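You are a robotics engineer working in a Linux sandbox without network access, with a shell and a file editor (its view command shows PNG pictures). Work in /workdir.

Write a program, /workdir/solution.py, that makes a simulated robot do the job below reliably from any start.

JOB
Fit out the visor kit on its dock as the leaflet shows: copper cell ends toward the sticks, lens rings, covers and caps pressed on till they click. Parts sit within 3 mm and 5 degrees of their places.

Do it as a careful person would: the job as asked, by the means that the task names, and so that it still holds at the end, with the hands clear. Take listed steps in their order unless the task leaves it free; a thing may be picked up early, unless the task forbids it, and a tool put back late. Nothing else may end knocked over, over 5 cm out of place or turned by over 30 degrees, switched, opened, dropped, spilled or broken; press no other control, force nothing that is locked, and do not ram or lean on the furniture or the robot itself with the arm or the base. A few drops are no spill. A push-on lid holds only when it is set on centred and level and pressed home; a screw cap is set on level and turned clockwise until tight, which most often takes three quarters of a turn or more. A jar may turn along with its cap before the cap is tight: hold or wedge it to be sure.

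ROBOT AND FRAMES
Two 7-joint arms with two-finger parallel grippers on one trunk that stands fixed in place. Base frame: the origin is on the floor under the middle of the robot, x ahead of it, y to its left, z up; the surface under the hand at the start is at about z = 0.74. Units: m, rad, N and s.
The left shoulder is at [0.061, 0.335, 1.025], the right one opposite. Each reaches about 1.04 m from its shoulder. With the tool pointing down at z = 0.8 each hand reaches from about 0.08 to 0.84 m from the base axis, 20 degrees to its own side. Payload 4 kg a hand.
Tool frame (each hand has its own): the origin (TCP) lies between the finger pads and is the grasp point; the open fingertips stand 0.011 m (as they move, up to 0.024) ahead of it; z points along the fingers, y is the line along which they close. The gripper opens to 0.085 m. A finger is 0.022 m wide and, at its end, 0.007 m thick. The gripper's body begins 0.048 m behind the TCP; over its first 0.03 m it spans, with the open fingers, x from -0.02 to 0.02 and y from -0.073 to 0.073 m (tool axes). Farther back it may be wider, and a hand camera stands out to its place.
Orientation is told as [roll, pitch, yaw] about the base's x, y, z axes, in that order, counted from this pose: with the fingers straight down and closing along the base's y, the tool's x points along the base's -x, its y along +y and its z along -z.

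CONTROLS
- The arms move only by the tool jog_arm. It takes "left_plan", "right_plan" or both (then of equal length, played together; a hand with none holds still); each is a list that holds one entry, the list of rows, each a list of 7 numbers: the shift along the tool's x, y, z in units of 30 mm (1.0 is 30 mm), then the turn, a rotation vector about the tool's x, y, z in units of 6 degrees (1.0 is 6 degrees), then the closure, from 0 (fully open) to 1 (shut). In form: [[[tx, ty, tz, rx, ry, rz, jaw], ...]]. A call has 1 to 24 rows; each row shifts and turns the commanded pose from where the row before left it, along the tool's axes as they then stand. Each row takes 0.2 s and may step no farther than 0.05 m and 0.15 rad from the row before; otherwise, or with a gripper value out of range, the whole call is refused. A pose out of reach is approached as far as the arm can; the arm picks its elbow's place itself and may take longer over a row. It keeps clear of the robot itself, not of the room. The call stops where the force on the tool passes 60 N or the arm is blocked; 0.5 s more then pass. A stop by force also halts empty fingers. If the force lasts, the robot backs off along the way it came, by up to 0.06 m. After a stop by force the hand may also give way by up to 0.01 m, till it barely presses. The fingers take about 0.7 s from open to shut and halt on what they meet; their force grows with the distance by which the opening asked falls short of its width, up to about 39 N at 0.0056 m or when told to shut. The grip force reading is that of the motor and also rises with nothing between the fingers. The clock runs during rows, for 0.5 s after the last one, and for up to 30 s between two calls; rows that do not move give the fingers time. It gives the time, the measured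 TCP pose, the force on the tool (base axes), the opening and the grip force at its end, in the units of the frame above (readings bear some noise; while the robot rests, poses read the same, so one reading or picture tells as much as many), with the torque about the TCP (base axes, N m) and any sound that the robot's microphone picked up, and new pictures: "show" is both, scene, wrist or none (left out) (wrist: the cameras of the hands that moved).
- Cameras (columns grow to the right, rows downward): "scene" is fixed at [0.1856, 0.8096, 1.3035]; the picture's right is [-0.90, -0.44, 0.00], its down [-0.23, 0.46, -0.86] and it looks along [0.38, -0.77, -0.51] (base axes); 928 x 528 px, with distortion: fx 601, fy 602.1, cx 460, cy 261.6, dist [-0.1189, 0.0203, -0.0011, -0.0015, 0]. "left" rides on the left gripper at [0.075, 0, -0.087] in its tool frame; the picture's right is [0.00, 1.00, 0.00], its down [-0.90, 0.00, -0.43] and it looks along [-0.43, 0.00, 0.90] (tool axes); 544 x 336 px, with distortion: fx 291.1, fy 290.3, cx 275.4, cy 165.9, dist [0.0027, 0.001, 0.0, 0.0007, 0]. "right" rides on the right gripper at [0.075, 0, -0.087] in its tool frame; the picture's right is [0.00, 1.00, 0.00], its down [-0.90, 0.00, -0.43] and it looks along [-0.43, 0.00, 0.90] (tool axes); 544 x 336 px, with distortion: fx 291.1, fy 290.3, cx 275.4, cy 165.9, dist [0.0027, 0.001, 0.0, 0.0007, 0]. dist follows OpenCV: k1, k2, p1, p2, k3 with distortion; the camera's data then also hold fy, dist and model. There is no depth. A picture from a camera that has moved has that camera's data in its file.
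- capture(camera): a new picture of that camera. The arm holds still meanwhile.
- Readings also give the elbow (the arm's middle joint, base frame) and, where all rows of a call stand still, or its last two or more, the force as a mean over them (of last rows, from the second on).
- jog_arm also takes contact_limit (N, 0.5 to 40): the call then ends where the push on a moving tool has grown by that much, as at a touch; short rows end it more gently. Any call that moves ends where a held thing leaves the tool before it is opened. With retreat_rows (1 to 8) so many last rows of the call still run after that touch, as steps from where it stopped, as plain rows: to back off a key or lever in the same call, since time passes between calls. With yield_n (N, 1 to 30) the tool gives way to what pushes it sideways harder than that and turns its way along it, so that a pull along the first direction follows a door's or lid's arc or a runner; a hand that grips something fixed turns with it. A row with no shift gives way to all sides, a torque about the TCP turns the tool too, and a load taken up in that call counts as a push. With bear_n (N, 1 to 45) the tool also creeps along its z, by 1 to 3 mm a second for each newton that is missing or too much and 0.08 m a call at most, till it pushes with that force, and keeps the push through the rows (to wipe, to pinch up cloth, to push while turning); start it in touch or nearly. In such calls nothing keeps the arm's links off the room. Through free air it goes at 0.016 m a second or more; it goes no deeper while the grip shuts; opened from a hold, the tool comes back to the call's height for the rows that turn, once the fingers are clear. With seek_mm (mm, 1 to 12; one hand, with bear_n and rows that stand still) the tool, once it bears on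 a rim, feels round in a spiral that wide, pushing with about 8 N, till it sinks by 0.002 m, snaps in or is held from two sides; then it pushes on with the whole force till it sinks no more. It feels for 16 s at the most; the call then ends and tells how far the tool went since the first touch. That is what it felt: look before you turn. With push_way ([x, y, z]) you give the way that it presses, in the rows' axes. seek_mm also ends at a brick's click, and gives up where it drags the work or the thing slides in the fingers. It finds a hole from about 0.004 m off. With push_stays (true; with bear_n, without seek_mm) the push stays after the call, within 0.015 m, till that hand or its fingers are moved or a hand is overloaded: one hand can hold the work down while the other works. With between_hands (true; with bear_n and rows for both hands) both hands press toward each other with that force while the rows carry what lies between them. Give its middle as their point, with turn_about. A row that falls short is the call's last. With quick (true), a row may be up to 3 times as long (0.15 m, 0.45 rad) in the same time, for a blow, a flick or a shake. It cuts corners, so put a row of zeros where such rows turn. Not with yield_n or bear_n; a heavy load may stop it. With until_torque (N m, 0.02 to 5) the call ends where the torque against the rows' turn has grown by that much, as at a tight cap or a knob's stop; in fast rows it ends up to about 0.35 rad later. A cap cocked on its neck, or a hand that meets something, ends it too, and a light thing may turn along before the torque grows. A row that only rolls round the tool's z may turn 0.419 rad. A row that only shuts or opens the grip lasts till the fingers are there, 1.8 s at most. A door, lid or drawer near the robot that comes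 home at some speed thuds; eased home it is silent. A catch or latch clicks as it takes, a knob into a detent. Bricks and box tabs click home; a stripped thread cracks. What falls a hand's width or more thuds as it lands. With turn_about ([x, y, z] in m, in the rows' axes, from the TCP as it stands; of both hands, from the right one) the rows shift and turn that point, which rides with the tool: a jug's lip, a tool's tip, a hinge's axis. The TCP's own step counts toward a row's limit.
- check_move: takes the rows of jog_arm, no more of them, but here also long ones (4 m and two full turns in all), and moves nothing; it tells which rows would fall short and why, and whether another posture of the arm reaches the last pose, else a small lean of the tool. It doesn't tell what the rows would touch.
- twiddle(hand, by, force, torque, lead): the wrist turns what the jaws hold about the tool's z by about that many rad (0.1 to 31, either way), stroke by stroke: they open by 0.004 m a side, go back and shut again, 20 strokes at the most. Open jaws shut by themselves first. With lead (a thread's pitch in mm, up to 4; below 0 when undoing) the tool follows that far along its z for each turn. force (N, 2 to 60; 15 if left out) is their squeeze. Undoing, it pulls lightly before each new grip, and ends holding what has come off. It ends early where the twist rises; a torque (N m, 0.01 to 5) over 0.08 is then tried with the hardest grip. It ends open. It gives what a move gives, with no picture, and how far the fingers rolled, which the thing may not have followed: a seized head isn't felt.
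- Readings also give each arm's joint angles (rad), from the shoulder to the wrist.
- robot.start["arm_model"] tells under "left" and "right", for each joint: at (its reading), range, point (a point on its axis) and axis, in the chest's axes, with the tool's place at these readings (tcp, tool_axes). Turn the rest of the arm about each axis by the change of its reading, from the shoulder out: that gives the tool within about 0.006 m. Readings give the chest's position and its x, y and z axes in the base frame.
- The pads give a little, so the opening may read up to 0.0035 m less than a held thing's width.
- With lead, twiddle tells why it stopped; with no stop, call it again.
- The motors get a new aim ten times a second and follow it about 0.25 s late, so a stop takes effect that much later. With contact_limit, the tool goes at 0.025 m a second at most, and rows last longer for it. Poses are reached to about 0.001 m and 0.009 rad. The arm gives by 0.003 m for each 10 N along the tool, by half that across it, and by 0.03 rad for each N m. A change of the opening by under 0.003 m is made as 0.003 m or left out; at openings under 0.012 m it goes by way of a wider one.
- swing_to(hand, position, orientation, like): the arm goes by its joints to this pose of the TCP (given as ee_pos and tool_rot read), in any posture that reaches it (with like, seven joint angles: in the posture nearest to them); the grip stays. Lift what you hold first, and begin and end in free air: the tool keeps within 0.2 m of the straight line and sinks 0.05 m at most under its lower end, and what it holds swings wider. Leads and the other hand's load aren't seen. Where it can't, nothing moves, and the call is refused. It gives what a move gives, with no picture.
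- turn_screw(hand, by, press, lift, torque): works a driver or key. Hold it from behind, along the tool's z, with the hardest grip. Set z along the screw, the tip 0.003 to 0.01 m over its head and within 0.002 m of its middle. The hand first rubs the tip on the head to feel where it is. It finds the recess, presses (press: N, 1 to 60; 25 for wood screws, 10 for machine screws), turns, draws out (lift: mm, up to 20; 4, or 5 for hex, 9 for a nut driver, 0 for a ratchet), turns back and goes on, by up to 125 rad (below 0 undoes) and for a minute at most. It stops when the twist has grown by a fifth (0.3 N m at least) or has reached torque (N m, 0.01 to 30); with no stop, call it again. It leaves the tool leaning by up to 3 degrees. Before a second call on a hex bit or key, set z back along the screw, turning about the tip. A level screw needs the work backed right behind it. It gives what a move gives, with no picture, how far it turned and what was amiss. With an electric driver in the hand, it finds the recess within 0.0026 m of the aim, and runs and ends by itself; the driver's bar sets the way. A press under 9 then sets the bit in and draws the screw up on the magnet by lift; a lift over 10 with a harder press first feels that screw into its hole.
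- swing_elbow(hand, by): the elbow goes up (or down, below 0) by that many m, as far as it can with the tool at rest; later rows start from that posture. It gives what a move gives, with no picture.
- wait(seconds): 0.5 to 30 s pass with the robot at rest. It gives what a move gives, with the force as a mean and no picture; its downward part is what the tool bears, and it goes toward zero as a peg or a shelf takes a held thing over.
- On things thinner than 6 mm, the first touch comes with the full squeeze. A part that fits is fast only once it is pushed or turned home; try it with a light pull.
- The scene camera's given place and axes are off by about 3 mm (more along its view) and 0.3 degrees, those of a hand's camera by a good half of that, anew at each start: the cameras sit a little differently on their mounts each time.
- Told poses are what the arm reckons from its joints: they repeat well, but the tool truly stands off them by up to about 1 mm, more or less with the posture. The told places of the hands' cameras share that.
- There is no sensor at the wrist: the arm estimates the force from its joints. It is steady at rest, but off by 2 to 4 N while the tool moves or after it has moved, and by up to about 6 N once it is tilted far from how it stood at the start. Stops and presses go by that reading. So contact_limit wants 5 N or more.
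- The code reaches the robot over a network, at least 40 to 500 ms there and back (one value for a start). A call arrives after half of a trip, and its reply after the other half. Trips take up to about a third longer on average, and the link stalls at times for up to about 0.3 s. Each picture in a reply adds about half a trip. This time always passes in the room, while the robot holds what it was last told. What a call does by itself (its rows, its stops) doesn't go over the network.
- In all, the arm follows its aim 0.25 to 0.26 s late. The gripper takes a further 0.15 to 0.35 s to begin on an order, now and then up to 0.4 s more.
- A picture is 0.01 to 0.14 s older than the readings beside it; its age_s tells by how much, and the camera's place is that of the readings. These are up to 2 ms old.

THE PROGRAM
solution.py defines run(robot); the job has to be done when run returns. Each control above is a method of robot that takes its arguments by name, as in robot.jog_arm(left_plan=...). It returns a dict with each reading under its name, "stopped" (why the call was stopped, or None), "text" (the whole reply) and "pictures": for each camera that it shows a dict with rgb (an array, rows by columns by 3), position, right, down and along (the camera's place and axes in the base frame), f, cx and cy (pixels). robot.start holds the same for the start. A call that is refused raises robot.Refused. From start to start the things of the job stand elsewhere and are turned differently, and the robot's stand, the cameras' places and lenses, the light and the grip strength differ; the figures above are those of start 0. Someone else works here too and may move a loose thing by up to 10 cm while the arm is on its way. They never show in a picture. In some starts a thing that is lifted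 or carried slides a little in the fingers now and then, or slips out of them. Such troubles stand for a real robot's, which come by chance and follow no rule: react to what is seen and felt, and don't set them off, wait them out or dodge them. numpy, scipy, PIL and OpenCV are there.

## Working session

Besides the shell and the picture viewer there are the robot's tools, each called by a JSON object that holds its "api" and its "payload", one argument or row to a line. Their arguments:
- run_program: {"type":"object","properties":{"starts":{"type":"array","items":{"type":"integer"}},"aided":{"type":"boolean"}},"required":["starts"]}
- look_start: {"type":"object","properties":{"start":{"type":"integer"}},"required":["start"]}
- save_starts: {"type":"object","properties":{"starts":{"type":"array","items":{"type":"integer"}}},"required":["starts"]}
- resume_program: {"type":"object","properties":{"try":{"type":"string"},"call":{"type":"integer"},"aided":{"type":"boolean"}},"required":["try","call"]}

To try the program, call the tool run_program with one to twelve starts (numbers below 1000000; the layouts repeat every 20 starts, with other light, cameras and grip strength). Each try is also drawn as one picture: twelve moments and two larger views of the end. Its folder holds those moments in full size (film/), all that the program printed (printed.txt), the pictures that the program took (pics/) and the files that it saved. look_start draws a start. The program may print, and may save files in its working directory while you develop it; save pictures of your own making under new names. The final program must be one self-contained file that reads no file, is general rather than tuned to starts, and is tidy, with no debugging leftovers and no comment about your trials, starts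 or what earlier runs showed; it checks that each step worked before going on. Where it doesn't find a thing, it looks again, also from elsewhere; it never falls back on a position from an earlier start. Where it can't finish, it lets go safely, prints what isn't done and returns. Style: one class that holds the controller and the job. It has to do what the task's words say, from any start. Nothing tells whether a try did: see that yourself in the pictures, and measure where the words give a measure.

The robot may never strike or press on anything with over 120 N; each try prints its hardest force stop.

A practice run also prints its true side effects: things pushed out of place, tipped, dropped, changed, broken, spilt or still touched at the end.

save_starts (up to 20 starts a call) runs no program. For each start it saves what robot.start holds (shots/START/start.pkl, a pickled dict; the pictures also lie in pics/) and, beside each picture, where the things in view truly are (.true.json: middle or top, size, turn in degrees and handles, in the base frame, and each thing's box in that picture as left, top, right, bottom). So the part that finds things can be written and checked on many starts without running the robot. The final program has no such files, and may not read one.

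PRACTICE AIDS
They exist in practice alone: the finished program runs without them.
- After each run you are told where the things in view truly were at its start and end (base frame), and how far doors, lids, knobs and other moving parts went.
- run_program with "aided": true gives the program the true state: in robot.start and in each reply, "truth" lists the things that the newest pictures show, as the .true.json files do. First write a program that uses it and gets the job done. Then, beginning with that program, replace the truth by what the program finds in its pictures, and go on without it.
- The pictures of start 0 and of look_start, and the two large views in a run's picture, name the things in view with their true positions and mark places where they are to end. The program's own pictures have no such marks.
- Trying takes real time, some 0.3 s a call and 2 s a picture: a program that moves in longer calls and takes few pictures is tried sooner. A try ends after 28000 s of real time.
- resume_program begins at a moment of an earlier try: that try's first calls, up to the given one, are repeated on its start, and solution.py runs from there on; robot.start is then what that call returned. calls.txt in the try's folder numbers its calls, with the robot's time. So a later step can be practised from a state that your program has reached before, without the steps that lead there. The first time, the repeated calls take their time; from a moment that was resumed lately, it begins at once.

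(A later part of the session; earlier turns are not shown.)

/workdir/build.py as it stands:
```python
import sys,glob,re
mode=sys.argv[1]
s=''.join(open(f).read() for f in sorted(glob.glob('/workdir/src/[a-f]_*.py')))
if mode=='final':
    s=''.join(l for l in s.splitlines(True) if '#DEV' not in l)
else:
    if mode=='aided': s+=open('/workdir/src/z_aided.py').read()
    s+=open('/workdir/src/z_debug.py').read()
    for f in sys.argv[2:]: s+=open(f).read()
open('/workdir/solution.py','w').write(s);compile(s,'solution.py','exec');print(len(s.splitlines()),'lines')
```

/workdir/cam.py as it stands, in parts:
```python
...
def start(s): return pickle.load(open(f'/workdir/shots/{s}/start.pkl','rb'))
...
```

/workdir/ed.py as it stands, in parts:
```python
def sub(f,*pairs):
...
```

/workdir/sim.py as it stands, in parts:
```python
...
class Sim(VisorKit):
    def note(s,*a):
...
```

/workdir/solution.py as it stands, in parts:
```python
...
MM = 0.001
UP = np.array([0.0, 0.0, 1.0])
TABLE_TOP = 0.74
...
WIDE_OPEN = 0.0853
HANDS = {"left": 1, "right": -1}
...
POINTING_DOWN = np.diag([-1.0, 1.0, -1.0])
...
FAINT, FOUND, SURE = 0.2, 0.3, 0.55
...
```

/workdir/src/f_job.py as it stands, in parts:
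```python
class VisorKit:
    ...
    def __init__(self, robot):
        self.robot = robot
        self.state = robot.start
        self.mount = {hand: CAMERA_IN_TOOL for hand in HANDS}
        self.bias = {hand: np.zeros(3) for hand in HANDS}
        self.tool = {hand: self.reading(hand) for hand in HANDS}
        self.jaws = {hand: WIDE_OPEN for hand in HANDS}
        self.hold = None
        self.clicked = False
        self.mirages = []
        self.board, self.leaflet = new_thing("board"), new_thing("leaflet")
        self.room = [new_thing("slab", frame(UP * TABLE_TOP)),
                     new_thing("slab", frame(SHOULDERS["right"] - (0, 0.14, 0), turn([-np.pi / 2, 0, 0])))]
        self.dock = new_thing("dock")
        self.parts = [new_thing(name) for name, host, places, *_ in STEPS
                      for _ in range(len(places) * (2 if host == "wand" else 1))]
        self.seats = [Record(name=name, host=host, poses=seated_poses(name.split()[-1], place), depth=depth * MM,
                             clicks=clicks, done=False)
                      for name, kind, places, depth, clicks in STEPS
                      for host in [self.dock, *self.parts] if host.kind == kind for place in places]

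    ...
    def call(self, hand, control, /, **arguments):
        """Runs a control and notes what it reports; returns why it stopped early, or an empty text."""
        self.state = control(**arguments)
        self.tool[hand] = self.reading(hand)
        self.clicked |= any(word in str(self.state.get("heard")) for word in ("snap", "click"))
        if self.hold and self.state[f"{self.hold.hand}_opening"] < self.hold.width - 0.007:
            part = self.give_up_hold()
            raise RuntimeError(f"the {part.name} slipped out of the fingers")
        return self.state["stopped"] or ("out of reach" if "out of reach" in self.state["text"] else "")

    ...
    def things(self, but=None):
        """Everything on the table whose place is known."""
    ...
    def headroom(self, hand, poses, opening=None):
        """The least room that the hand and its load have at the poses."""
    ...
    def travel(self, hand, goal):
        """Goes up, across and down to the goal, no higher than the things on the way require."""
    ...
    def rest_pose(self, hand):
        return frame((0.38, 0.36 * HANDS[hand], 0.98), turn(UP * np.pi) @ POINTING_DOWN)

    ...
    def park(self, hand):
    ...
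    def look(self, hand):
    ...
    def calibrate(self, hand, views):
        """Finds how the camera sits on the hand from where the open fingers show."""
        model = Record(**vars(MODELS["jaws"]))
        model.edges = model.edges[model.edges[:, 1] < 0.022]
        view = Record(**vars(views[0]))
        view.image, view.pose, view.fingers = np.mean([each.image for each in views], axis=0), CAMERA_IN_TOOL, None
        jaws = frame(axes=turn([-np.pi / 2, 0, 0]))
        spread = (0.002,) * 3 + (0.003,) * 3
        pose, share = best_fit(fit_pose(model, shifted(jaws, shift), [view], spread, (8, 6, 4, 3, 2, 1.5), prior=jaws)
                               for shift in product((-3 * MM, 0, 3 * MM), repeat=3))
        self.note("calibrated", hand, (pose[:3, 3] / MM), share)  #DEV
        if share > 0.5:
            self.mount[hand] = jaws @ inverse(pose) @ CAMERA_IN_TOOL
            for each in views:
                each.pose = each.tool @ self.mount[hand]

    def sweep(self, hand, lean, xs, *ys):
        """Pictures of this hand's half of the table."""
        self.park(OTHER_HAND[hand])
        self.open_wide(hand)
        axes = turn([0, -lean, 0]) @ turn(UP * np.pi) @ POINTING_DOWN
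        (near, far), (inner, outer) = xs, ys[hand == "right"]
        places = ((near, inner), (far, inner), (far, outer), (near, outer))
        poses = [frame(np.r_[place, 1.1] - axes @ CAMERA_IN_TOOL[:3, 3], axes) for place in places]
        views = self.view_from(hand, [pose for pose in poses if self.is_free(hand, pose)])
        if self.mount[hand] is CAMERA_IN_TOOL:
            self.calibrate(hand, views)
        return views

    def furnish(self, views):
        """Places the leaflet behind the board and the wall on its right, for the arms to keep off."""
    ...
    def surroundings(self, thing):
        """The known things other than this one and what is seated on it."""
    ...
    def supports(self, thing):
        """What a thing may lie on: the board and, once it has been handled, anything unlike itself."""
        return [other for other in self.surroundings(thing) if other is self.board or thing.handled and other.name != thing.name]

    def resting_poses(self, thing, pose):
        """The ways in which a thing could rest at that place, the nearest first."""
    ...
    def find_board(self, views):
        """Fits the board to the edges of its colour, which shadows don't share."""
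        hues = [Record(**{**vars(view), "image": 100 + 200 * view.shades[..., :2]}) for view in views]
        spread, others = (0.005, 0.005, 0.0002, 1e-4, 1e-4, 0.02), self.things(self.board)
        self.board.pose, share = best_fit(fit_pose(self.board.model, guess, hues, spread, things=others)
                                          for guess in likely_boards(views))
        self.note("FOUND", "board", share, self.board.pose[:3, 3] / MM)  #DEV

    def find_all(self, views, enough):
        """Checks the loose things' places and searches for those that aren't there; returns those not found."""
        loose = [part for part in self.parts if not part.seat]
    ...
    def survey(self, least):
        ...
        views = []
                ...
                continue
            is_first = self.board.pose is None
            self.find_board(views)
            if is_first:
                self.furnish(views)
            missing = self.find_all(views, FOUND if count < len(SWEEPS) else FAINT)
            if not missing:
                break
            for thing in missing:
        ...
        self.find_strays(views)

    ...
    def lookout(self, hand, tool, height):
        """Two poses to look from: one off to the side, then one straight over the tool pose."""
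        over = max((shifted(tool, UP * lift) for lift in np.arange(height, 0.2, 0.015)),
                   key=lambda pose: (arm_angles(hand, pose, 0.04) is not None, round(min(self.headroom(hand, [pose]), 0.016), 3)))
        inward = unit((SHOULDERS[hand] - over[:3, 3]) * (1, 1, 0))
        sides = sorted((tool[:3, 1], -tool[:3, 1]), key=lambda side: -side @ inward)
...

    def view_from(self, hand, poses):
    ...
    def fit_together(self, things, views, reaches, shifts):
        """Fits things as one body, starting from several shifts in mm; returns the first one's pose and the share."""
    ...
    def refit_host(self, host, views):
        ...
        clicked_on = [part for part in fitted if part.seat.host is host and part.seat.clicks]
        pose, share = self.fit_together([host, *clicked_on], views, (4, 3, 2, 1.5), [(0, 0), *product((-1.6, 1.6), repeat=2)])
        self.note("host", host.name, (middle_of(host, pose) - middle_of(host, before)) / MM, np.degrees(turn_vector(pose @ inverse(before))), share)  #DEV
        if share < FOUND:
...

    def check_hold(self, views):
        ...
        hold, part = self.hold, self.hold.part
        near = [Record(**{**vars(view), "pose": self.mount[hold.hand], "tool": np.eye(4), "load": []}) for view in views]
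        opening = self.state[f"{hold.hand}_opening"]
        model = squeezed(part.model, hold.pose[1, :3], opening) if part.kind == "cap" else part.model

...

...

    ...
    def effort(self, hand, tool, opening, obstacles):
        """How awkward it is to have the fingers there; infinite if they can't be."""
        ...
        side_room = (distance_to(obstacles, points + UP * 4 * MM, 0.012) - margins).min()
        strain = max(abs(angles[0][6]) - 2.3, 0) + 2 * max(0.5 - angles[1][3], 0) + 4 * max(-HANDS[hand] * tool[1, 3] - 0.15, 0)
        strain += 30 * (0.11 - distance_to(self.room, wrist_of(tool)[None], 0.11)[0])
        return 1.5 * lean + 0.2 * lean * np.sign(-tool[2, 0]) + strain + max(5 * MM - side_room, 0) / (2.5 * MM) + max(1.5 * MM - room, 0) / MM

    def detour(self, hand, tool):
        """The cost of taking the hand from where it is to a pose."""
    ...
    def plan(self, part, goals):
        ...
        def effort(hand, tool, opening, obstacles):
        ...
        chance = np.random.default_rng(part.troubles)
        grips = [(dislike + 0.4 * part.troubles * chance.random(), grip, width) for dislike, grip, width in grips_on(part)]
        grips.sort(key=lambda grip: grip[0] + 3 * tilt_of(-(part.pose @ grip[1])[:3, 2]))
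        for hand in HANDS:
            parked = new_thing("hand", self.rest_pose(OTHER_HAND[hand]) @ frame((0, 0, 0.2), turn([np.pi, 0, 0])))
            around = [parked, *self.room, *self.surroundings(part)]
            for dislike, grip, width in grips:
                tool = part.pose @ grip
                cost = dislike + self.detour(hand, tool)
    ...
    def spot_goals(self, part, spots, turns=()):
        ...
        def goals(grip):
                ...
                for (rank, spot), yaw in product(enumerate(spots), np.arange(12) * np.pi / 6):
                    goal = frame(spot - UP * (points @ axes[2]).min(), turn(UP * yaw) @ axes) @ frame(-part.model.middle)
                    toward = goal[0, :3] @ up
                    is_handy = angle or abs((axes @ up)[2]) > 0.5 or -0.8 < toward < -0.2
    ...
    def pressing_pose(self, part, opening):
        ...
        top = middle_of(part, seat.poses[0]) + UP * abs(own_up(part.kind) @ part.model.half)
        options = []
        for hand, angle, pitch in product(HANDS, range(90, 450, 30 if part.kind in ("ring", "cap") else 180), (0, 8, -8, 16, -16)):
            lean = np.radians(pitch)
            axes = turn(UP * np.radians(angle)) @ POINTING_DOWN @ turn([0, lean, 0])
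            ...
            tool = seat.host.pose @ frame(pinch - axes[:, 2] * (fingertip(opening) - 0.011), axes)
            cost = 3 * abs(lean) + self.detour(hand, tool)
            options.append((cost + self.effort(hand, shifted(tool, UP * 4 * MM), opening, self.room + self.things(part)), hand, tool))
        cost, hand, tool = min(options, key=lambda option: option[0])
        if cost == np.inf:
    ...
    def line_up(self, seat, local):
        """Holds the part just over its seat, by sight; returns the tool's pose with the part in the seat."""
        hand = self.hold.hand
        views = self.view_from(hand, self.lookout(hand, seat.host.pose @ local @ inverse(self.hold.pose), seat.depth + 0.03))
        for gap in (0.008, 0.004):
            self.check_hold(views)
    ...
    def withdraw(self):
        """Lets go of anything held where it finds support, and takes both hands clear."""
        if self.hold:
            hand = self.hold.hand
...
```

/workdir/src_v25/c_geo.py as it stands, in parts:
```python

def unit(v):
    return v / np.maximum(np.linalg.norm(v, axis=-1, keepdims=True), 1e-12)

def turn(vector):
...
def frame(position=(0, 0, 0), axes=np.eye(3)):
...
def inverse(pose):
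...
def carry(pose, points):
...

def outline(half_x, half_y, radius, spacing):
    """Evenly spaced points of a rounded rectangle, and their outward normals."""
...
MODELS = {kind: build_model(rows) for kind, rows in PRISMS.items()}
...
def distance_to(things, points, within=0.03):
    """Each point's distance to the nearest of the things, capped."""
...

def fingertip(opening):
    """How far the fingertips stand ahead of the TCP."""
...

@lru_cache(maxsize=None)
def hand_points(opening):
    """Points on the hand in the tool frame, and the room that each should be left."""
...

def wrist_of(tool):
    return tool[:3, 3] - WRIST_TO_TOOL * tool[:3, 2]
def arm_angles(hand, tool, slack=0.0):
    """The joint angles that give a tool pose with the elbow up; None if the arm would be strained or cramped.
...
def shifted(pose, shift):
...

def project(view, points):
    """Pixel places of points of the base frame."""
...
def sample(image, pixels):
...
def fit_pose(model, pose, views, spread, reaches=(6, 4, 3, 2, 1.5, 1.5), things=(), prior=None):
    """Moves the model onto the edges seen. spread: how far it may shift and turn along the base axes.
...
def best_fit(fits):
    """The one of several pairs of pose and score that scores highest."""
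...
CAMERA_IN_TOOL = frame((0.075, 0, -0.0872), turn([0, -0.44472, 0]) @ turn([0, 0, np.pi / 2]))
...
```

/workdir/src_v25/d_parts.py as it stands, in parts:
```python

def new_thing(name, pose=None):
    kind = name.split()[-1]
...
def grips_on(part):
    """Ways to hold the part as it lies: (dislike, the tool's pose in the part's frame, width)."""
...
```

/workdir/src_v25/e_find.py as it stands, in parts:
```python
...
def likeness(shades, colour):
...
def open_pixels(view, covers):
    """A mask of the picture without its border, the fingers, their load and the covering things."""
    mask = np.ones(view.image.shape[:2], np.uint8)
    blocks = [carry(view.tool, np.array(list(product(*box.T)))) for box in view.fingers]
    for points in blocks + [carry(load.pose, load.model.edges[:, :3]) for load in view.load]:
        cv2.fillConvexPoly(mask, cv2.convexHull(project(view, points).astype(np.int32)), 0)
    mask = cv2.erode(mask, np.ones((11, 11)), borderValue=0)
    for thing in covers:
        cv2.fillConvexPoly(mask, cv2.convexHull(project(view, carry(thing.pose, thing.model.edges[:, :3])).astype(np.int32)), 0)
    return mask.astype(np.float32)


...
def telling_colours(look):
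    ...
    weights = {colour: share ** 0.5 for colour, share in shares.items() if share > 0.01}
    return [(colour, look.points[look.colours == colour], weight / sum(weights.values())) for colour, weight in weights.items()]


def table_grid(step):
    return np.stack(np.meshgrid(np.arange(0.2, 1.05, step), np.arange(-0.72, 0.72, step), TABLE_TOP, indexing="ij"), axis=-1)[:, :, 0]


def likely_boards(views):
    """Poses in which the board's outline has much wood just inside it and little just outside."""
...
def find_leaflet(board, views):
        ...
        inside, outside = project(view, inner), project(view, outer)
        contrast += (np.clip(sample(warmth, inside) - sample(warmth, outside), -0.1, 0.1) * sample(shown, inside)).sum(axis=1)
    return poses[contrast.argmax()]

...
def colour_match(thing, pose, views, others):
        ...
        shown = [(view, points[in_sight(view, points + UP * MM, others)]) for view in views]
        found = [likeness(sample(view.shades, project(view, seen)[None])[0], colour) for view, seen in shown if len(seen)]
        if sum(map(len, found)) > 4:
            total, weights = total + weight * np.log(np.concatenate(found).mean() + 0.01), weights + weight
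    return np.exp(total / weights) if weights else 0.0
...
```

```bash
cd /workdir && cat > e1.py <<'EOF'
from ed import *
sub('e_find.py',
('''    mask = np.ones(view.image.shape[:2], np.uint8)
    blocks = [carry(view.tool, np.array(list(product(*box.T)))) for box in view.fingers]
    for points in blocks + [carry(load.pose, load.model.edges[:, :3]) for load in view.load]:
        cv2.fillConvexPoly(mask, cv2.convexHull(project(view, points).astype(np.int32)), 0)
    mask = cv2.erode(mask, np.ones((11, 11)), borderValue=0)
    for thing in covers:
        cv2.fillConvexPoly(mask, cv2.convexHull(project(view, carry(thing.pose, thing.model.edges[:, :3])).astype(np.int32)), 0)
    return mask.astype(np.float32)
''','''    def without(blocks):
        mask = np.ones(view.image.shape[:2], np.float32)
        for points in blocks:
            cv2.fillConvexPoly(mask, cv2.convexHull(project(view, points).astype(np.int32)), 0)
        return mask

    fingers = [carry(view.tool, np.array(list(product(*box.T)))) for box in view.fingers]
    load, covering = ([carry(each.pose, each.model.edges[:, :3]) for each in things] for things in (view.load, covers))
    return cv2.erode(without(fingers + load), np.ones((11, 11)), borderValue=0) * without(covering)
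'''),
('''    return [(colour, look.points[look.colours == colour], weight / sum(weights.values())) for colour, weight in weights.items()]
''','''    total = sum(weights.values())
    return [(colour, look.points[look.colours == colour], weight / total) for colour, weight in weights.items()]
'''),
('''    return np.stack(np.meshgrid(np.arange(0.2, 1.05, step), np.arange(-0.72, 0.72, step), TABLE_TOP, indexing="ij"), axis=-1)[:, :, 0]
''','''    axes = np.meshgrid(np.arange(0.2, 1.05, step), np.arange(-0.72, 0.72, step), TABLE_TOP, indexing="ij")
    return np.stack(axes, axis=-1)[:, :, 0]
'''),
('''        contrast += (np.clip(sample(warmth, inside) - sample(warmth, outside), -0.1, 0.1) * sample(shown, inside)).sum(axis=1)
''','''        warmer = np.clip(sample(warmth, inside) - sample(warmth, outside), -0.1, 0.1)
        contrast += (warmer * sample(shown, inside)).sum(axis=1)
'''),
('''        found = [likeness(sample(view.shades, project(view, seen)[None])[0], colour) for view, seen in shown if len(seen)]
''','''        found = [likeness(sample(view.shades, project(view, seen)[None])[0], colour)
                 for view, seen in shown if len(seen)]
'''))
sub('f_job.py',
('''        return [other for other in self.surroundings(thing) if other is self.board or thing.handled and other.name != thing.name]
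''','''        return [other for other in self.surroundings(thing)
                if other is self.board or thing.handled and other.name != thing.name]
'''),
('''        over = max((shifted(tool, UP * lift) for lift in np.arange(height, 0.2, 0.015)),
                   key=lambda pose: (arm_angles(hand, pose, 0.04) is not None, round(min(self.headroom(hand, [pose]), 0.016), 3)))
''','''        def merit(pose):
            return arm_angles(hand, pose, 0.04) is not None, round(min(self.headroom(hand, [pose]), 0.016), 3)

        over = max((shifted(tool, UP * lift) for lift in np.arange(height, 0.2, 0.015)), key=merit)
'''),
('''        pose, share = self.fit_together([host, *clicked_on], views, (4, 3, 2, 1.5), [(0, 0), *product((-1.6, 1.6), repeat=2)])
''','''        shifts = [(0, 0), *product((-1.6, 1.6), repeat=2)]
        pose, share = self.fit_together([host, *clicked_on], views, (4, 3, 2, 1.5), shifts)
'''),
('''        near = [Record(**{**vars(view), "pose": self.mount[hold.hand], "tool": np.eye(4), "load": []}) for view in views]
''','''        near = [altered(view, pose=self.mount[hold.hand], tool=np.eye(4), load=[]) for view in views]
'''),
('''        hues = [Record(**{**vars(view), "image": 100 + 200 * view.shades[..., :2]}) for view in views]
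''','''        hues = [altered(view, image=100 + 200 * view.shades[..., :2]) for view in views]
'''),
('''        model = Record(**vars(MODELS["jaws"]))
        model.edges = model.edges[model.edges[:, 1] < 0.022]
        view = Record(**vars(views[0]))
        view.image, view.pose, view.fingers = np.mean([each.image for each in views], axis=0), CAMERA_IN_TOOL, None
''','''        edges = MODELS["jaws"].edges
        model = altered(MODELS["jaws"], edges=edges[edges[:, 1] < 0.022])
        image = np.mean([each.image for each in views], axis=0)
        view = altered(views[0], image=image, pose=CAMERA_IN_TOOL, fingers=None)
'''),
('''        self.board.pose, share = best_fit(fit_pose(self.board.model, guess, hues, spread, things=others)
                                          for guess in likely_boards(views))
        self.note("FOUND", "board", share, self.board.pose[:3, 3] / MM)  #DEV
''','''        pose, share = best_fit(fit_pose(self.board.model, guess, hues, spread, things=others)
                               for guess in likely_boards(views))
        self.note("FOUND", "board", share, pose[:3, 3] / MM)  #DEV
        if share > FAINT:
            self.board.pose = pose
'''),
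('''            is_first = self.board.pose is None
            self.find_board(views)
            if is_first:
                self.furnish(views)
''','''            self.find_board(views)
            if self.board.pose is None:
                continue
            if self.leaflet.pose is None:
                self.furnish(views)
'''),
('''        strain = max(abs(angles[0][6]) - 2.3, 0) + 2 * max(0.5 - angles[1][3], 0) + 4 * max(-HANDS[hand] * tool[1, 3] - 0.15, 0)
        strain += 30 * (0.11 - distance_to(self.room, wrist_of(tool)[None], 0.11)[0])
        return 1.5 * lean + 0.2 * lean * np.sign(-tool[2, 0]) + strain + max(5 * MM - side_room, 0) / (2.5 * MM) + max(1.5 * MM - room, 0) / MM
''','''        tightness = max(5 * MM - side_room, 0) / (2.5 * MM) + max(1.5 * MM - room, 0) / MM
        strain = max(abs(angles[0][6]) - 2.3, 0) + 2 * max(0.5 - angles[1][3], 0)
        overreach = 4 * max(-HANDS[hand] * tool[1, 3] - 0.15, 0)
        nearness = 30 * (0.11 - distance_to(self.room, wrist_of(tool)[None], 0.11)[0])
        return lean * (1.5 - 0.2 * np.sign(tool[2, 0])) + tightness + strain + overreach + nearness
'''),
('''        grips = [(dislike + 0.4 * part.troubles * chance.random(), grip, width) for dislike, grip, width in grips_on(part)]
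''','''        grips = [(dislike + 0.4 * part.troubles * chance.random(), *rest) for dislike, *rest in grips_on(part)]
'''),
('''                    goal = frame(spot - UP * (points @ axes[2]).min(), turn(UP * yaw) @ axes) @ frame(-part.model.middle)
''','''                    middle = spot - UP * (points @ axes[2]).min()
                    goal = frame(middle, turn(UP * yaw) @ axes) @ frame(-part.model.middle)
'''),
('''        options = []
        for hand, angle, pitch in product(HANDS, range(90, 450, 30 if part.kind in ("ring", "cap") else 180), (0, 8, -8, 16, -16)):
''','''        angles = range(90, 450, 30 if part.kind in ("ring", "cap") else 180)
        options = []
        for hand, angle, pitch in product(HANDS, angles, (0, 8, -8, 16, -16)):
'''),
('''            cost = 3 * abs(lean) + self.detour(hand, tool)
            options.append((cost + self.effort(hand, shifted(tool, UP * 4 * MM), opening, self.room + self.things(part)), hand, tool))
''','''            effort = self.effort(hand, shifted(tool, UP * 4 * MM), opening, self.room + self.things(part))
            options.append((3 * abs(lean) + self.detour(hand, tool) + effort, hand, tool))
'''),
('''        hand = self.hold.hand
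        views = self.view_from(hand, self.lookout(hand, seat.host.pose @ local @ inverse(self.hold.pose), seat.depth + 0.03))
''','''        hand, tool = self.hold.hand, seat.host.pose @ local @ inverse(self.hold.pose)
        views = self.view_from(hand, self.lookout(hand, tool, seat.depth + 0.03))
'''),
('''        self.jaws = {hand: WIDE_OPEN for hand in HANDS}
''','''        self.jaws = {hand: WIDE_OPEN for hand in HANDS}
        self.home = self.tool["left"]
'''),
('''        """Lets go of anything held where it finds support, and takes both hands clear."""
''','''        """Lets go of anything held where it finds support, and takes both hands clear, the left one high up."""
'''),
('''        for hand in HANDS:
            self.park(hand)

    def start_up''','''        for hand in HANDS:
            self.park(hand)
        self.travel("left", self.home)

    def start_up'''))
sub('c_geo.py',('''def unit(v):
''','''# Geometry


def altered(record, **changes):
    return Record(**{**vars(record), **changes})


def unit(v):
'''),
('def outline(half_x','# Solid models\n\n\ndef outline(half_x'),
('def fingertip(opening)','# The hand and the arm\n\n\ndef fingertip(opening)'),
('def project(view, points)','# Fitting models to pictures\n\n\ndef project(view, points)'))
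sub('d_parts.py',('def new_thing(','# Parts, grips and seats\n\n\ndef new_thing('))
sub('e_find.py',('@lru_cache(maxsize=None)\ndef top_view','# Searching pictures\n\n\n@lru_cache(maxsize=None)\ndef top_view'))
EOF
python3 e1.py && python3 build.py final && awk 'length>120{print FNR": "length": "$0}' solution.py; python3 - <<'EOF'
import pickle,glob
for f in sorted(glob.glob('/workdir/shots/*/start.pkl'),key=lambda f:int(f.split('/')[-2])):
    s=pickle.load(open(f,'rb'));print(f.split('/')[-2],s['left_ee_pos'],s['left_tool_rot'],s['left_joint angles'][6],end=' | ')
EOF
```

```text
1848 lines
0 [0.4487, 0.1008, 1.0954] [0.0, 0.0, 0.0] 2.482 | 1 [0.3737, 0.0433, 1.0541] [0.0, 0.0, 0.0] 2.372 | 2 [0.4335, 0.1525, 1.0921] [0.0, 0.0, -0.002] 2.512 | 3 [0.5369, 0.0825, 1.0102] [-0.002, 0.0, -0.002] 2.457 | 4 [0.5285, 0.1285, 1.0247] [0.0, -0.002, 0.0] 2.431 | 5 [0.4928, 0.2291, 1.0342] [-0.003, 0.002, 0.007] 2.709 | 6 [0.4116, 0.2037, 1.1003] [0.0, 0.0, -0.002] 2.309 | 7 [0.4469, 0.1081, 1.0734] [0.0, 0.0, 0.0] 2.478 | 8 [0.4509, 0.0925, 1.0377] [-0.002, -0.002, 0.0] 2.424 | 9 [0.4558, 0.0612, 1.0187] [-0.002, 0.0, 0.0] 2.414 | 10 [0.4405, 0.1322, 1.1001] [0.0, -0.001, -0.002] 2.529 | 11 [0.4384, 0.1385, 1.0848] [0.0, 0.0, 0.0] 2.527 | 12 [0.4476, 0.1062, 1.0471] [-0.002, 0.0, 0.0] 2.368 | 13 [0.5373, 0.0819, 1.017] [0.0, 0.0, 0.0] 2.475 | 14 [0.427, 0.1707, 1.0767] [-0.002, 0.0, 0.002] 2.569 | 15 [0.4436, 0.1214, 1.1002] [0.0, 0.0, 0.0] 2.534 | 16 [0.5327, 0.1055, 1.0197] [0.0, 0.0, -0.002] 2.475 | 17 [0.3056, 0.5773, 1.08] [0.0, 0.0, 0.0] -2.346 | 18 [0.4956, 0.2239, 1.0389] [0.0, 0.0, 0.0] 2.389 | 19 [0.5295, 0.121, 1.0126] [0.0, 0.0, 0.0] 2.468 | 
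```

```bash
cd /workdir && cat > e1.py <<'EOF'
from ed import *
sub('f_job.py',('''        self.home = self.tool["left"]
''',''),
('''        for hand in HANDS:
            self.park(hand)
        self.travel("left", self.home)
''','''        for hand in HANDS:
            self.park(hand)
        self.travel("left", frame((0.48, 0.1, 1.1), facing_out(0.4)))
'''),
('''        axes = turn([0, -lean, 0]) @ turn(UP * np.pi) @ POINTING_DOWN
        (near, far)''','''        axes = facing_out(lean)
        (near, far)'''),
('''0.98), turn(UP * np.pi) @ POINTING_DOWN)''','''0.98), facing_out(0))'''))
sub('c_geo.py',('''def wrist_of(tool):''','''def facing_out(lean):
    """The tool's axes with its camera on the far side and its fingers leaning away from the robot."""
    return turn([0, -lean, 0]) @ turn(UP * np.pi) @ POINTING_DOWN


def wrist_of(tool):'''))
EOF
python3 e1.py && python3 build.py final && awk 'length>120{print FNR": "length": "$0}' solution.py; python3 - <<'EOF'
from lib import *
print(arm_angles('left',frame((0.48,0.1,1.1),facing_out(.4))))
EOF
(python3 sim.py 008_start0 008_start18 012_start17 &) ; python3 det.py 008_start0 017_start30; sleep 5
```

```text
1852 lines
[ 0.65  0.16  0.    1.58  0.27  1.09 -0.74]
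08  0 11  
008_start0 38 cap 0.82 d[0 1 0] yaw0 tilt 180/0
08 18 28 cell* r 0.1 0/0; cap* r 4.1 19/32 
12 17 10 cell* l 1.6 12/30 
017_start30 34 visor 0.53 d[2 3 0] yaw-0 tilt 0/0; pack 0.72 d[2 3 0] yaw-1 tilt 3/0
```

```bash
cd /workdir && python3 build.py debug x4.py && rm -rf src_v26 && cp -r src src_v26
```

```text
1936 lines
```

{"api": "run_program", "payload": {
  "starts": [301,303,304,309,311,314],
  "aided": true
}}

```text
start 301: the program ran to its end; ended at 3596 s after 1480 calls; force stops 0; side effects: none; picture: runs/026_start301/film.png
truly, at the start (base frame, m): charging dock middle [0.627, -0.036, 0.761], turned -89.0 degrees; trial visor middle [0.786, 0.071, 0.777], turned -89.0 degrees; face pad middle [0.788, -0.144, 0.762], turned -89.0 degrees; power pack middle [0.743, -0.35, 0.773], turned 154.0 degrees; control wand middle [0.618, 0.186, 0.764], turned -93.0 degrees; battery cell middle [0.751, 0.22, 0.756], turned -131.0 degrees; control wand middle [0.622, -0.258, 0.764], turned -85.0 degrees; battery cell middle [0.632, -0.395, 0.756], turned -177.0 degrees; blue lens ring middle [0.742, -0.285, 0.756], turned -89.0 degrees; cell cover middle [0.539, 0.331, 0.752], turned 96.0 degrees; stick cap middle [0.81, 0.202, 0.756], turned -1.0 degrees; red lens ring middle [0.792, 0.317, 0.756], turned 163.0 degrees; cell cover middle [0.57, -0.409, 0.754], turned 27.0 degrees; stick cap middle [0.646, -0.318, 0.756], turned 68.0 degrees; visor kit board middle [0.695, -0.035, 0.75], turned -89.0 degrees
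truly, at the end (base frame, m): charging dock middle [0.629, -0.035, 0.761], turned -89.0 degrees; trial visor middle [0.651, -0.035, 0.791], turned -89.0 degrees; face pad middle [0.652, -0.036, 0.822], turned -90.0 degrees; power pack middle [0.576, -0.035, 0.787], turned 90.0 degrees; control wand middle [0.63, -0.165, 0.778], turned -90.0 degrees; control wand middle [0.628, 0.095, 0.778], turned -89.0 degrees; blue lens ring middle [0.653, -0.003, 0.819], turned -163.0 degrees; cell cover middle [0.6, 0.094, 0.789], turned -89.0 degrees; stick cap middle [0.67, 0.095, 0.793], turned 103.0 degrees; red lens ring middle [0.654, -0.067, 0.819], turned 136.0 degrees; cell cover middle [0.602, -0.165, 0.789], turned 90.0 degrees; visor kit board middle [0.696, -0.035, 0.75], turned -89.0 degrees
The kit is fitted out.
real 4843

start 303: the program ran to its end; ended at 2538 s after 1236 calls; force stops 0; side effects: none; picture: runs/026_start303/film.png
truly, at the start (base frame, m): charging dock middle [0.572, -0.028, 0.761], turned -90.0 degrees; trial visor middle [0.732, 0.077, 0.777], turned -90.0 degrees; face pad middle [0.743, -0.148, 0.762], turned 100.0 degrees; power pack middle [0.612, -0.32, 0.773], turned -16.0 degrees; control wand middle [0.565, 0.194, 0.764], turned -94.0 degrees; battery cell middle [0.759, 0.257, 0.756], turned -74.0 degrees; control wand middle [0.495, -0.318, 0.764], turned 93.0 degrees; battery cell middle [0.643, -0.395, 0.756], turned 136.0 degrees; blue lens ring middle [0.747, -0.385, 0.756], turned 74.0 degrees; cell cover middle [0.508, 0.262, 0.755], turned 102.0 degrees; stick cap middle [0.608, 0.351, 0.747], turned -158.0 degrees; red lens ring middle [0.769, 0.344, 0.755], turned 55.0 degrees; cell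 cover middle [0.496, -0.406, 0.751], turned -86.0 degrees; stick cap middle [0.703, -0.272, 0.756], turned -70.0 degrees; visor kit board middle [0.64, -0.028, 0.75], turned -90.0 degrees; visor kit leaflet middle [0.915, -0.028, 0.873], turned -90.0 degrees
truly, at the end (base frame, m): charging dock middle [0.572, -0.028, 0.761], turned -90.0 degrees; trial visor middle [0.594, -0.027, 0.791], turned -90.0 degrees; face pad middle [0.665, -0.067, 0.812], turned 178.0 degrees; power pack middle [0.612, -0.32, 0.773], turned -16.0 degrees; control wand middle [0.565, 0.194, 0.764], turned -94.0 degrees; battery cell middle [0.759, 0.257, 0.756], turned -74.0 degrees; control wand middle [0.495, -0.318, 0.764], turned 93.0 degrees; blue lens ring middle [0.596, 0.005, 0.819], turned 71.0 degrees; cell cover middle [0.508, 0.262, 0.755], turned 102.0 degrees; stick cap middle [0.608, 0.351, 0.747], turned -158.0 degrees; red lens ring middle [0.596, -0.059, 0.819], turned -61.0 degrees; cell cover middle [0.496, -0.406, 0.751], turned -87.0 degrees; visor kit board middle [0.64, -0.028, 0.75], turned -90.0 degrees
Not done: pad, wand, wand, cell, cell, cover, cover, cap, cap, pack.
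real 4323

start 304: the program ran to its end; ended at 1412 s after 709 calls; force stops 0; side effects: none; picture: runs/026_start304/film.png
truly, at the start (base frame, m): charging dock middle [0.623, -0.008, 0.761], turned -91.0 degrees; trial visor middle [0.785, 0.094, 0.777], turned -91.0 degrees; face pad middle [0.781, -0.121, 0.762], turned -91.0 degrees; power pack middle [0.718, -0.333, 0.773], turned 94.0 degrees; control wand middle [0.606, 0.217, 0.764], turned -93.0 degrees; battery cell middle [0.759, 0.308, 0.756], turned -103.0 degrees; control wand middle [0.537, -0.209, 0.765], turned 89.0 degrees; battery cell middle [0.625, -0.367, 0.756], turned 150.0 degrees; blue lens ring middle [0.731, -0.26, 0.756], turned -91.0 degrees; cell cover middle [0.594, 0.338, 0.755], turned 59.0 degrees; stick cap middle [0.842, 0.222, 0.756], turned 174.0 degrees; red lens ring middle [0.848, 0.346, 0.753], turned 105.0 degrees; cell cover middle [0.538, -0.3, 0.755], turned 3.0 degrees; stick cap middle [0.776, -0.377, 0.756], turned -102.0 degrees; visor kit board middle [0.691, -0.01, 0.75], turned -91.0 degrees
truly, at the end (base frame, m): charging dock middle [0.625, -0.008, 0.761], turned -91.0 degrees; trial visor middle [0.647, -0.009, 0.791], turned -92.0 degrees; face pad middle [0.647, -0.009, 0.822], turned -92.0 degrees; power pack middle [0.572, -0.007, 0.787], turned 89.0 degrees; control wand middle [0.623, -0.137, 0.778], turned -91.0 degrees; control wand middle [0.628, 0.121, 0.778], turned -91.0 degrees; blue lens ring middle [0.65, 0.023, 0.819], turned 58.0 degrees; cell cover middle [0.6, 0.122, 0.789], turned 89.0 degrees; stick cap middle [0.67, 0.121, 0.793], turned 97.0 degrees; red lens ring middle [0.648, -0.041,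 0.819], turned -31.0 degrees; cell cover middle [0.595, -0.137, 0.789], turned 89.0 degrees; visor kit board middle [0.692, -0.01, 0.75], turned -91.0 degrees
The kit is fitted out.
real 1818

start 309: the program ran to its end; ended at 2504 s after 1100 calls; force stops 0; side effects: none; picture: runs/026_start309/film.png
truly, at the start (base frame, m): charging dock middle [0.482, -0.041, 0.759], turned -3.0 degrees; trial visor middle [0.732, 0.077, 0.777], turned -90.0 degrees; face pad middle [0.732, -0.138, 0.762], turned -90.0 degrees; power pack middle [0.788, -0.316, 0.773], turned 163.0 degrees; control wand middle [0.506, 0.273, 0.764], turned -81.0 degrees; battery cell middle [0.79, 0.268, 0.756], turned 116.0 degrees; control wand middle [0.565, -0.25, 0.764], turned -86.0 degrees; battery cell middle [0.578, -0.354, 0.756], turned -15.0 degrees; blue lens ring middle [0.685, -0.278, 0.756], turned -90.0 degrees; cell cover middle [0.594, 0.35, 0.753], turned 141.0 degrees; stick cap middle [0.511, 0.191, 0.756], turned 140.0 degrees; red lens ring middle [0.699, 0.325, 0.756], turned -5.0 degrees; cell cover middle [0.5, -0.35, 0.755], turned -141.0 degrees; stick cap middle [0.678, -0.394, 0.756], turned -21.0 degrees; visor kit board middle [0.64, -0.028, 0.75], turned -90.0 degrees
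truly, at the end (base frame, m): charging dock middle [0.482, -0.041, 0.759], turned -3.0 degrees; trial visor middle [0.481, -0.019, 0.789], turned -3.0 degrees; face pad middle [0.48, -0.019, 0.82], turned -3.0 degrees; power pack middle [0.788, -0.316, 0.773], turned 163.0 degrees; control wand middle [0.61, -0.047, 0.782], turned -3.0 degrees; battery cell middle [0.79, 0.268, 0.756], turned 116.0 degrees; control wand middle [0.409, 0.112, 0.805], turned -150.0 degrees; battery cell middle [0.578, -0.354, 0.756], turned -15.0 degrees; blue lens ring middle [0.448, -0.015, 0.815], turned -48.0 degrees; cell cover middle [0.594, 0.35, 0.753], turned 141.0 degrees; stick cap middle [0.511, 0.191, 0.756], turned 140.0 degrees; red lens ring middle [0.512, -0.019, 0.818], turned 22.0 degrees; cell cover middle [0.5, -0.35, 0.755], turned -141.0 degrees; stick cap middle [0.678, -0.394, 0.756], turned -21.0 degrees; visor kit board middle [0.64, -0.028, 0.75], turned -90.0 degrees
Not done: wand, cell, cell, cover, cover, cap, cap, pack.
real 3907

start 311: the program ran to its end; ended at 1418 s after 506 calls; force stops 0; side effects: none; picture: runs/026_start311/film.png
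truly, at the start (base frame, m): charging dock middle [0.572, 0.022, 0.761], turned -90.0 degrees; trial visor middle [0.732, 0.127, 0.777], turned -90.0 degrees; face pad middle [0.732, -0.088, 0.762], turned -90.0 degrees; power pack middle [0.746, -0.313, 0.773], turned -162.0 degrees; control wand middle [0.587, 0.241, 0.764], turned -97.0 degrees; battery cell middle [0.599, 0.32, 0.756], turned 46.0 degrees; control wand middle [0.483, -0.198, 0.764], turned 98.0 degrees; battery cell middle [0.623, -0.226, 0.756], turned -134.0 degrees; blue lens ring middle [0.718, -0.224, 0.756], turned 9.0 degrees; cell cover middle [0.486, 0.339, 0.754], turned 56.0 degrees; stick cap middle [0.734, 0.278, 0.756], turned -135.0 degrees; red lens ring middle [0.777, 0.36, 0.756], turned -113.0 degrees; cell cover middle [0.508, -0.345, 0.755], turned 40.0 degrees; stick cap middle [0.574, -0.347, 0.756], turned 12.0 degrees; visor kit board middle [0.64, 0.022, 0.75], turned -90.0 degrees
truly, at the end (base frame, m): charging dock middle [0.572, 0.022, 0.761], turned -90.0 degrees; trial visor middle [0.595, 0.021, 0.791], turned -90.0 degrees; face pad middle [0.733, -0.088, 0.762], turned -90.0 degrees; power pack middle [0.746, -0.313, 0.773], turned -162.0 degrees; control wand middle [0.587, 0.241, 0.764], turned -97.0 degrees; battery cell middle [0.599, 0.32, 0.756], turned 46.0 degrees; control wand middle [0.482, -0.198, 0.764], turned 98.0 degrees; battery cell middle [0.623, -0.226, 0.756], turned -134.0 degrees; blue lens ring middle [0.594, 0.057, 0.827], turned -91.0 degrees; cell cover middle [0.485, 0.339, 0.754], turned 56.0 degrees; stick cap middle [0.734, 0.278, 0.756], turned -135.0 degrees; red lens ring middle [0.777, 0.36, 0.756], turned -113.0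 degrees; cell cover middle [0.508, -0.345, 0.755], turned 40.0 degrees; stick cap middle [0.574, -0.347, 0.756], turned 12.0 degrees; visor kit board middle [0.64, 0.022, 0.75], turned -90.0 degrees; visor kit leaflet middle [0.92, 0.046, 0.873], turned -90.0 degrees
Stopped: the right hand has no free way.
Not done: blue ring, red ring, pad, wand, wand, cell, cell, cover, cover, cap, cap, pack.
real 2706

start 314: the program ran to its end; ended at 947 s after 451 calls; force stops 0; side effects: none; picture: runs/026_start314/film.png
truly, at the start (base frame, m): charging dock middle [0.502, 0.069, 0.76], turned -128.0 degrees; trial visor middle [0.732, 0.127, 0.777], turned -90.0 degrees; face pad middle [0.732, -0.088, 0.762], turned -90.0 degrees; power pack middle [0.693, -0.3, 0.773], turned -145.0 degrees; control wand middle [0.581, 0.309, 0.764], turned -106.0 degrees; battery cell middle [0.588, 0.38, 0.756], turned 100.0 degrees; control wand middle [0.565, -0.2, 0.764], turned -86.0 degrees; battery cell middle [0.786, -0.296, 0.756], turned -178.0 degrees; blue lens ring middle [0.685, -0.228, 0.756], turned -90.0 degrees; cell cover middle [0.675, 0.398, 0.753], turned 107.0 degrees; stick cap middle [0.499, 0.388, 0.756], turned -103.0 degrees; red lens ring middle [0.763, 0.294, 0.756], turned -83.0 degrees; cell cover middle [0.548, -0.337, 0.755], turned -115.0 degrees; stick cap middle [0.539, -0.252, 0.756], turned 130.0 degrees; visor kit board middle [0.64, 0.022, 0.75], turned -90.0 degrees
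truly, at the end (base frame, m): charging dock middle [0.503, 0.069, 0.76], turned -128.0 degrees; trial visor middle [0.518, 0.057, 0.791], turned -128.0 degrees; face pad middle [0.517, 0.057, 0.821], turned -127.0 degrees; power pack middle [0.693, -0.3, 0.773], turned -145.0 degrees; control wand middle [0.39, -0.151, 0.805], turned 119.0 degrees; battery cell middle [0.588, 0.38, 0.756], turned 100.0 degrees; control wand middle [0.422, -0.034, 0.774], turned -128.0 degrees; battery cell middle [0.786, -0.296, 0.756], turned -178.0 degrees; blue lens ring middle [0.538, 0.081, 0.819], turned 124.0 degrees; cell cover middle [0.675, 0.398, 0.753], turned 107.0 degrees; stick cap middle [0.499, 0.388, 0.756], turned -103.0 degrees; red lens ring middle [0.499, 0.03, 0.817], turned -163.0 degrees; cell cover middle [0.548, -0.337, 0.755], turned -115.0 degrees; stick cap middle [0.539, -0.252, 0.756], turned 130.0 degrees; visor kit board middle [0.64, 0.022, 0.75], turned -90.0 degrees
Stopped: the left hand has no free way.
Not done: wand, cell, cell, cover, cover, cap, cap, pack.
real 1628
```

```bash
cd /workdir; for d in runs/026*; do echo "== $d leant $(grep -c leant $d/texts.txt)"; grep "LOSE\|TROUBLE\|DRAG" $d/notes.txt | sed 's/ \+/ /g; s/TROUBLE //; s/ out of the fingers//; s/the //g' | awk '{k=$0; sub(/^[0-9]+ /,"",k); if(k!=p) printf "%s | ", substr($0,1,70); p=k} END{print ""}'; done
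```

```text
== runs/026_start301 leant 0
341 LOSE pad [667.39 -76.73 874.14] | 344 pad slipped  | 519 pad is nowhere to be seen  | 970 LOSE wand [ 624.19 -111.63 867.36] | 973 wand slipped  | 1193 LOSE cell [ 620.69 -321.93 810.69] | 1196 cell slipped  | 1346 LOSE cell [ 561.72 -128.07 861.54] | 1350 cell slipped  | 1501 LOSE cover [585.94 -86.12 859.21] | 1504 cover slipped  | 1659 cover is not where it was  | 1852 DRAG cover 1.26 left [0.04 0. 0. ] [0.66 0.08 0.82] [ 0.18 -0.29  | 1896 no grip on cover  | 1979 LOSE cover [543.12 211.87 810.71] | 1982 cover slipped  | 2253 LOSE cap [ 640.51 -263.14 805.1 ] | 2256 cap slipped  | 2405 LOSE cap [650.32 72.13 851.79] | 2408 cap slipped  | 2439 DRAG cap 1.43 left [0.04 0. 0. ] [0.65 0.08 0.81] [ 0.18 -0.29 -0 | 2489 no grip on cap  | 2521 DRAG cap 1.26 left [0.04 0. 0. ] [0.65 0.08 0.81] [ 0.18 -0.29 -0 | 2566 no grip on cap  | 2635 DRAG cap 1.19 left [0.04 0. 0. ] [0.65 0.08 0.82] [ 0.18 -0.29 -0 | 2684 no grip on cap  | 2752 DRAG cap 1.4 left [0.04 0. 0. ] [0.67 0.08 0.81] [ 0.19 -0.29 -0. | 2804 no grip on cap  | 2873 DRAG cap 1.6 left [0.04 0. 0. ] [0.68 0.08 0.81] [ 0.19 -0.29 -0. | 2921 no grip on cap  | 3033 DRAG cap 1.36 left [0.04 0.02 0. ] [0.69 0.07 0.81] [ 0.32 -0.13  | 3083 no grip on cap  | 3403 LOSE pack [573.7 -90.46 855.99] | 3407 pack slipped  | 
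== runs/026_start303 leant 0
139 LOSE blue ring [ 646.5 -175.37 832.6 ] | 141 blue ring slipped  | 445 LOSE pad [663.96 -67.4 864.14] | 447 pad slipped  | 600 pad is nowhere to be seen  | 
== runs/026_start304 leant 0
159 LOSE blue ring [606.97 -13.84 878.45] | 162 blue ring slipped  | 498 LOSE wand [620.47 -55.45 878.89] | 501 wand slipped  | 645 LOSE cell [598.22 159.14 844.09] | 648 cell slipped  | 928 LOSE cover [ 561.54 -263.29 808. ] | 931 cover slipped  | 1122 LOSE cap [758.62 186.25 810.68] | 1125 cap slipped  | 1255 LOSE pack [570.57 -61.08 857.2 ] | 1259 pack slipped  | 
== runs/026_start309 leant 0
158 LOSE blue ring [ 604.01 -202.69 817.04] | 160 blue ring slipped  | 446 LOSE wand [359.88 -97.89 868.69] | 449 wand slipped  | 640 DRAG wand 1.61 right [-0.03 -0.03 0. ] [ 0.48 -0.22 0.78] [ 0. 0.  | 683 no grip on wand  | 780 wand is not where it was  | 941 DRAG wand 1.1 right [-0.04 -0. 0. ] [ 0.45 -0.2 0.8 ] [ 0. 0. -1.] | 984 no grip on wand  | 1116 wand is nowhere to be seen  | 1282 fingers missed wand  | 1836 left hand has no free way  | 
== runs/026_start311 leant 0
109 LOSE visor [662.56 102.95 831.66] | 113 visor slipped  | 261 LOSE blue ring [ 655.53 -133.02 831.5 ] | 265 blue ring slipped  | 464 blue ring does not go into its place  | 1397 right hand has no free way  | 
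== runs/026_start314 leant 0
144 LOSE blue ring [516.26 26.78 869.73] | 147 blue ring slipped  | 386 LOSE wand [602.82 200.24 840.59] | 389 wand slipped  | 415 DRAG wand 1.67 left [ 0.04 -0.02 0. ] [0.66 0.26 0.79] [ 0. 0. -1. | 460 no grip on wand  | 572 DRAG wand 1.28 left [-0.02 -0.04 0. ] [0.37 0.2 0.78] [ 0. 0. -1.] | 588 no grip on wand  | 644 DRAG wand 1.61 left [-0.04 -0. 0. ] [0.42 0.15 0.78] [ 0. 0. -1.] | 689 no grip on wand  | 936 left hand has no free way  | 
```

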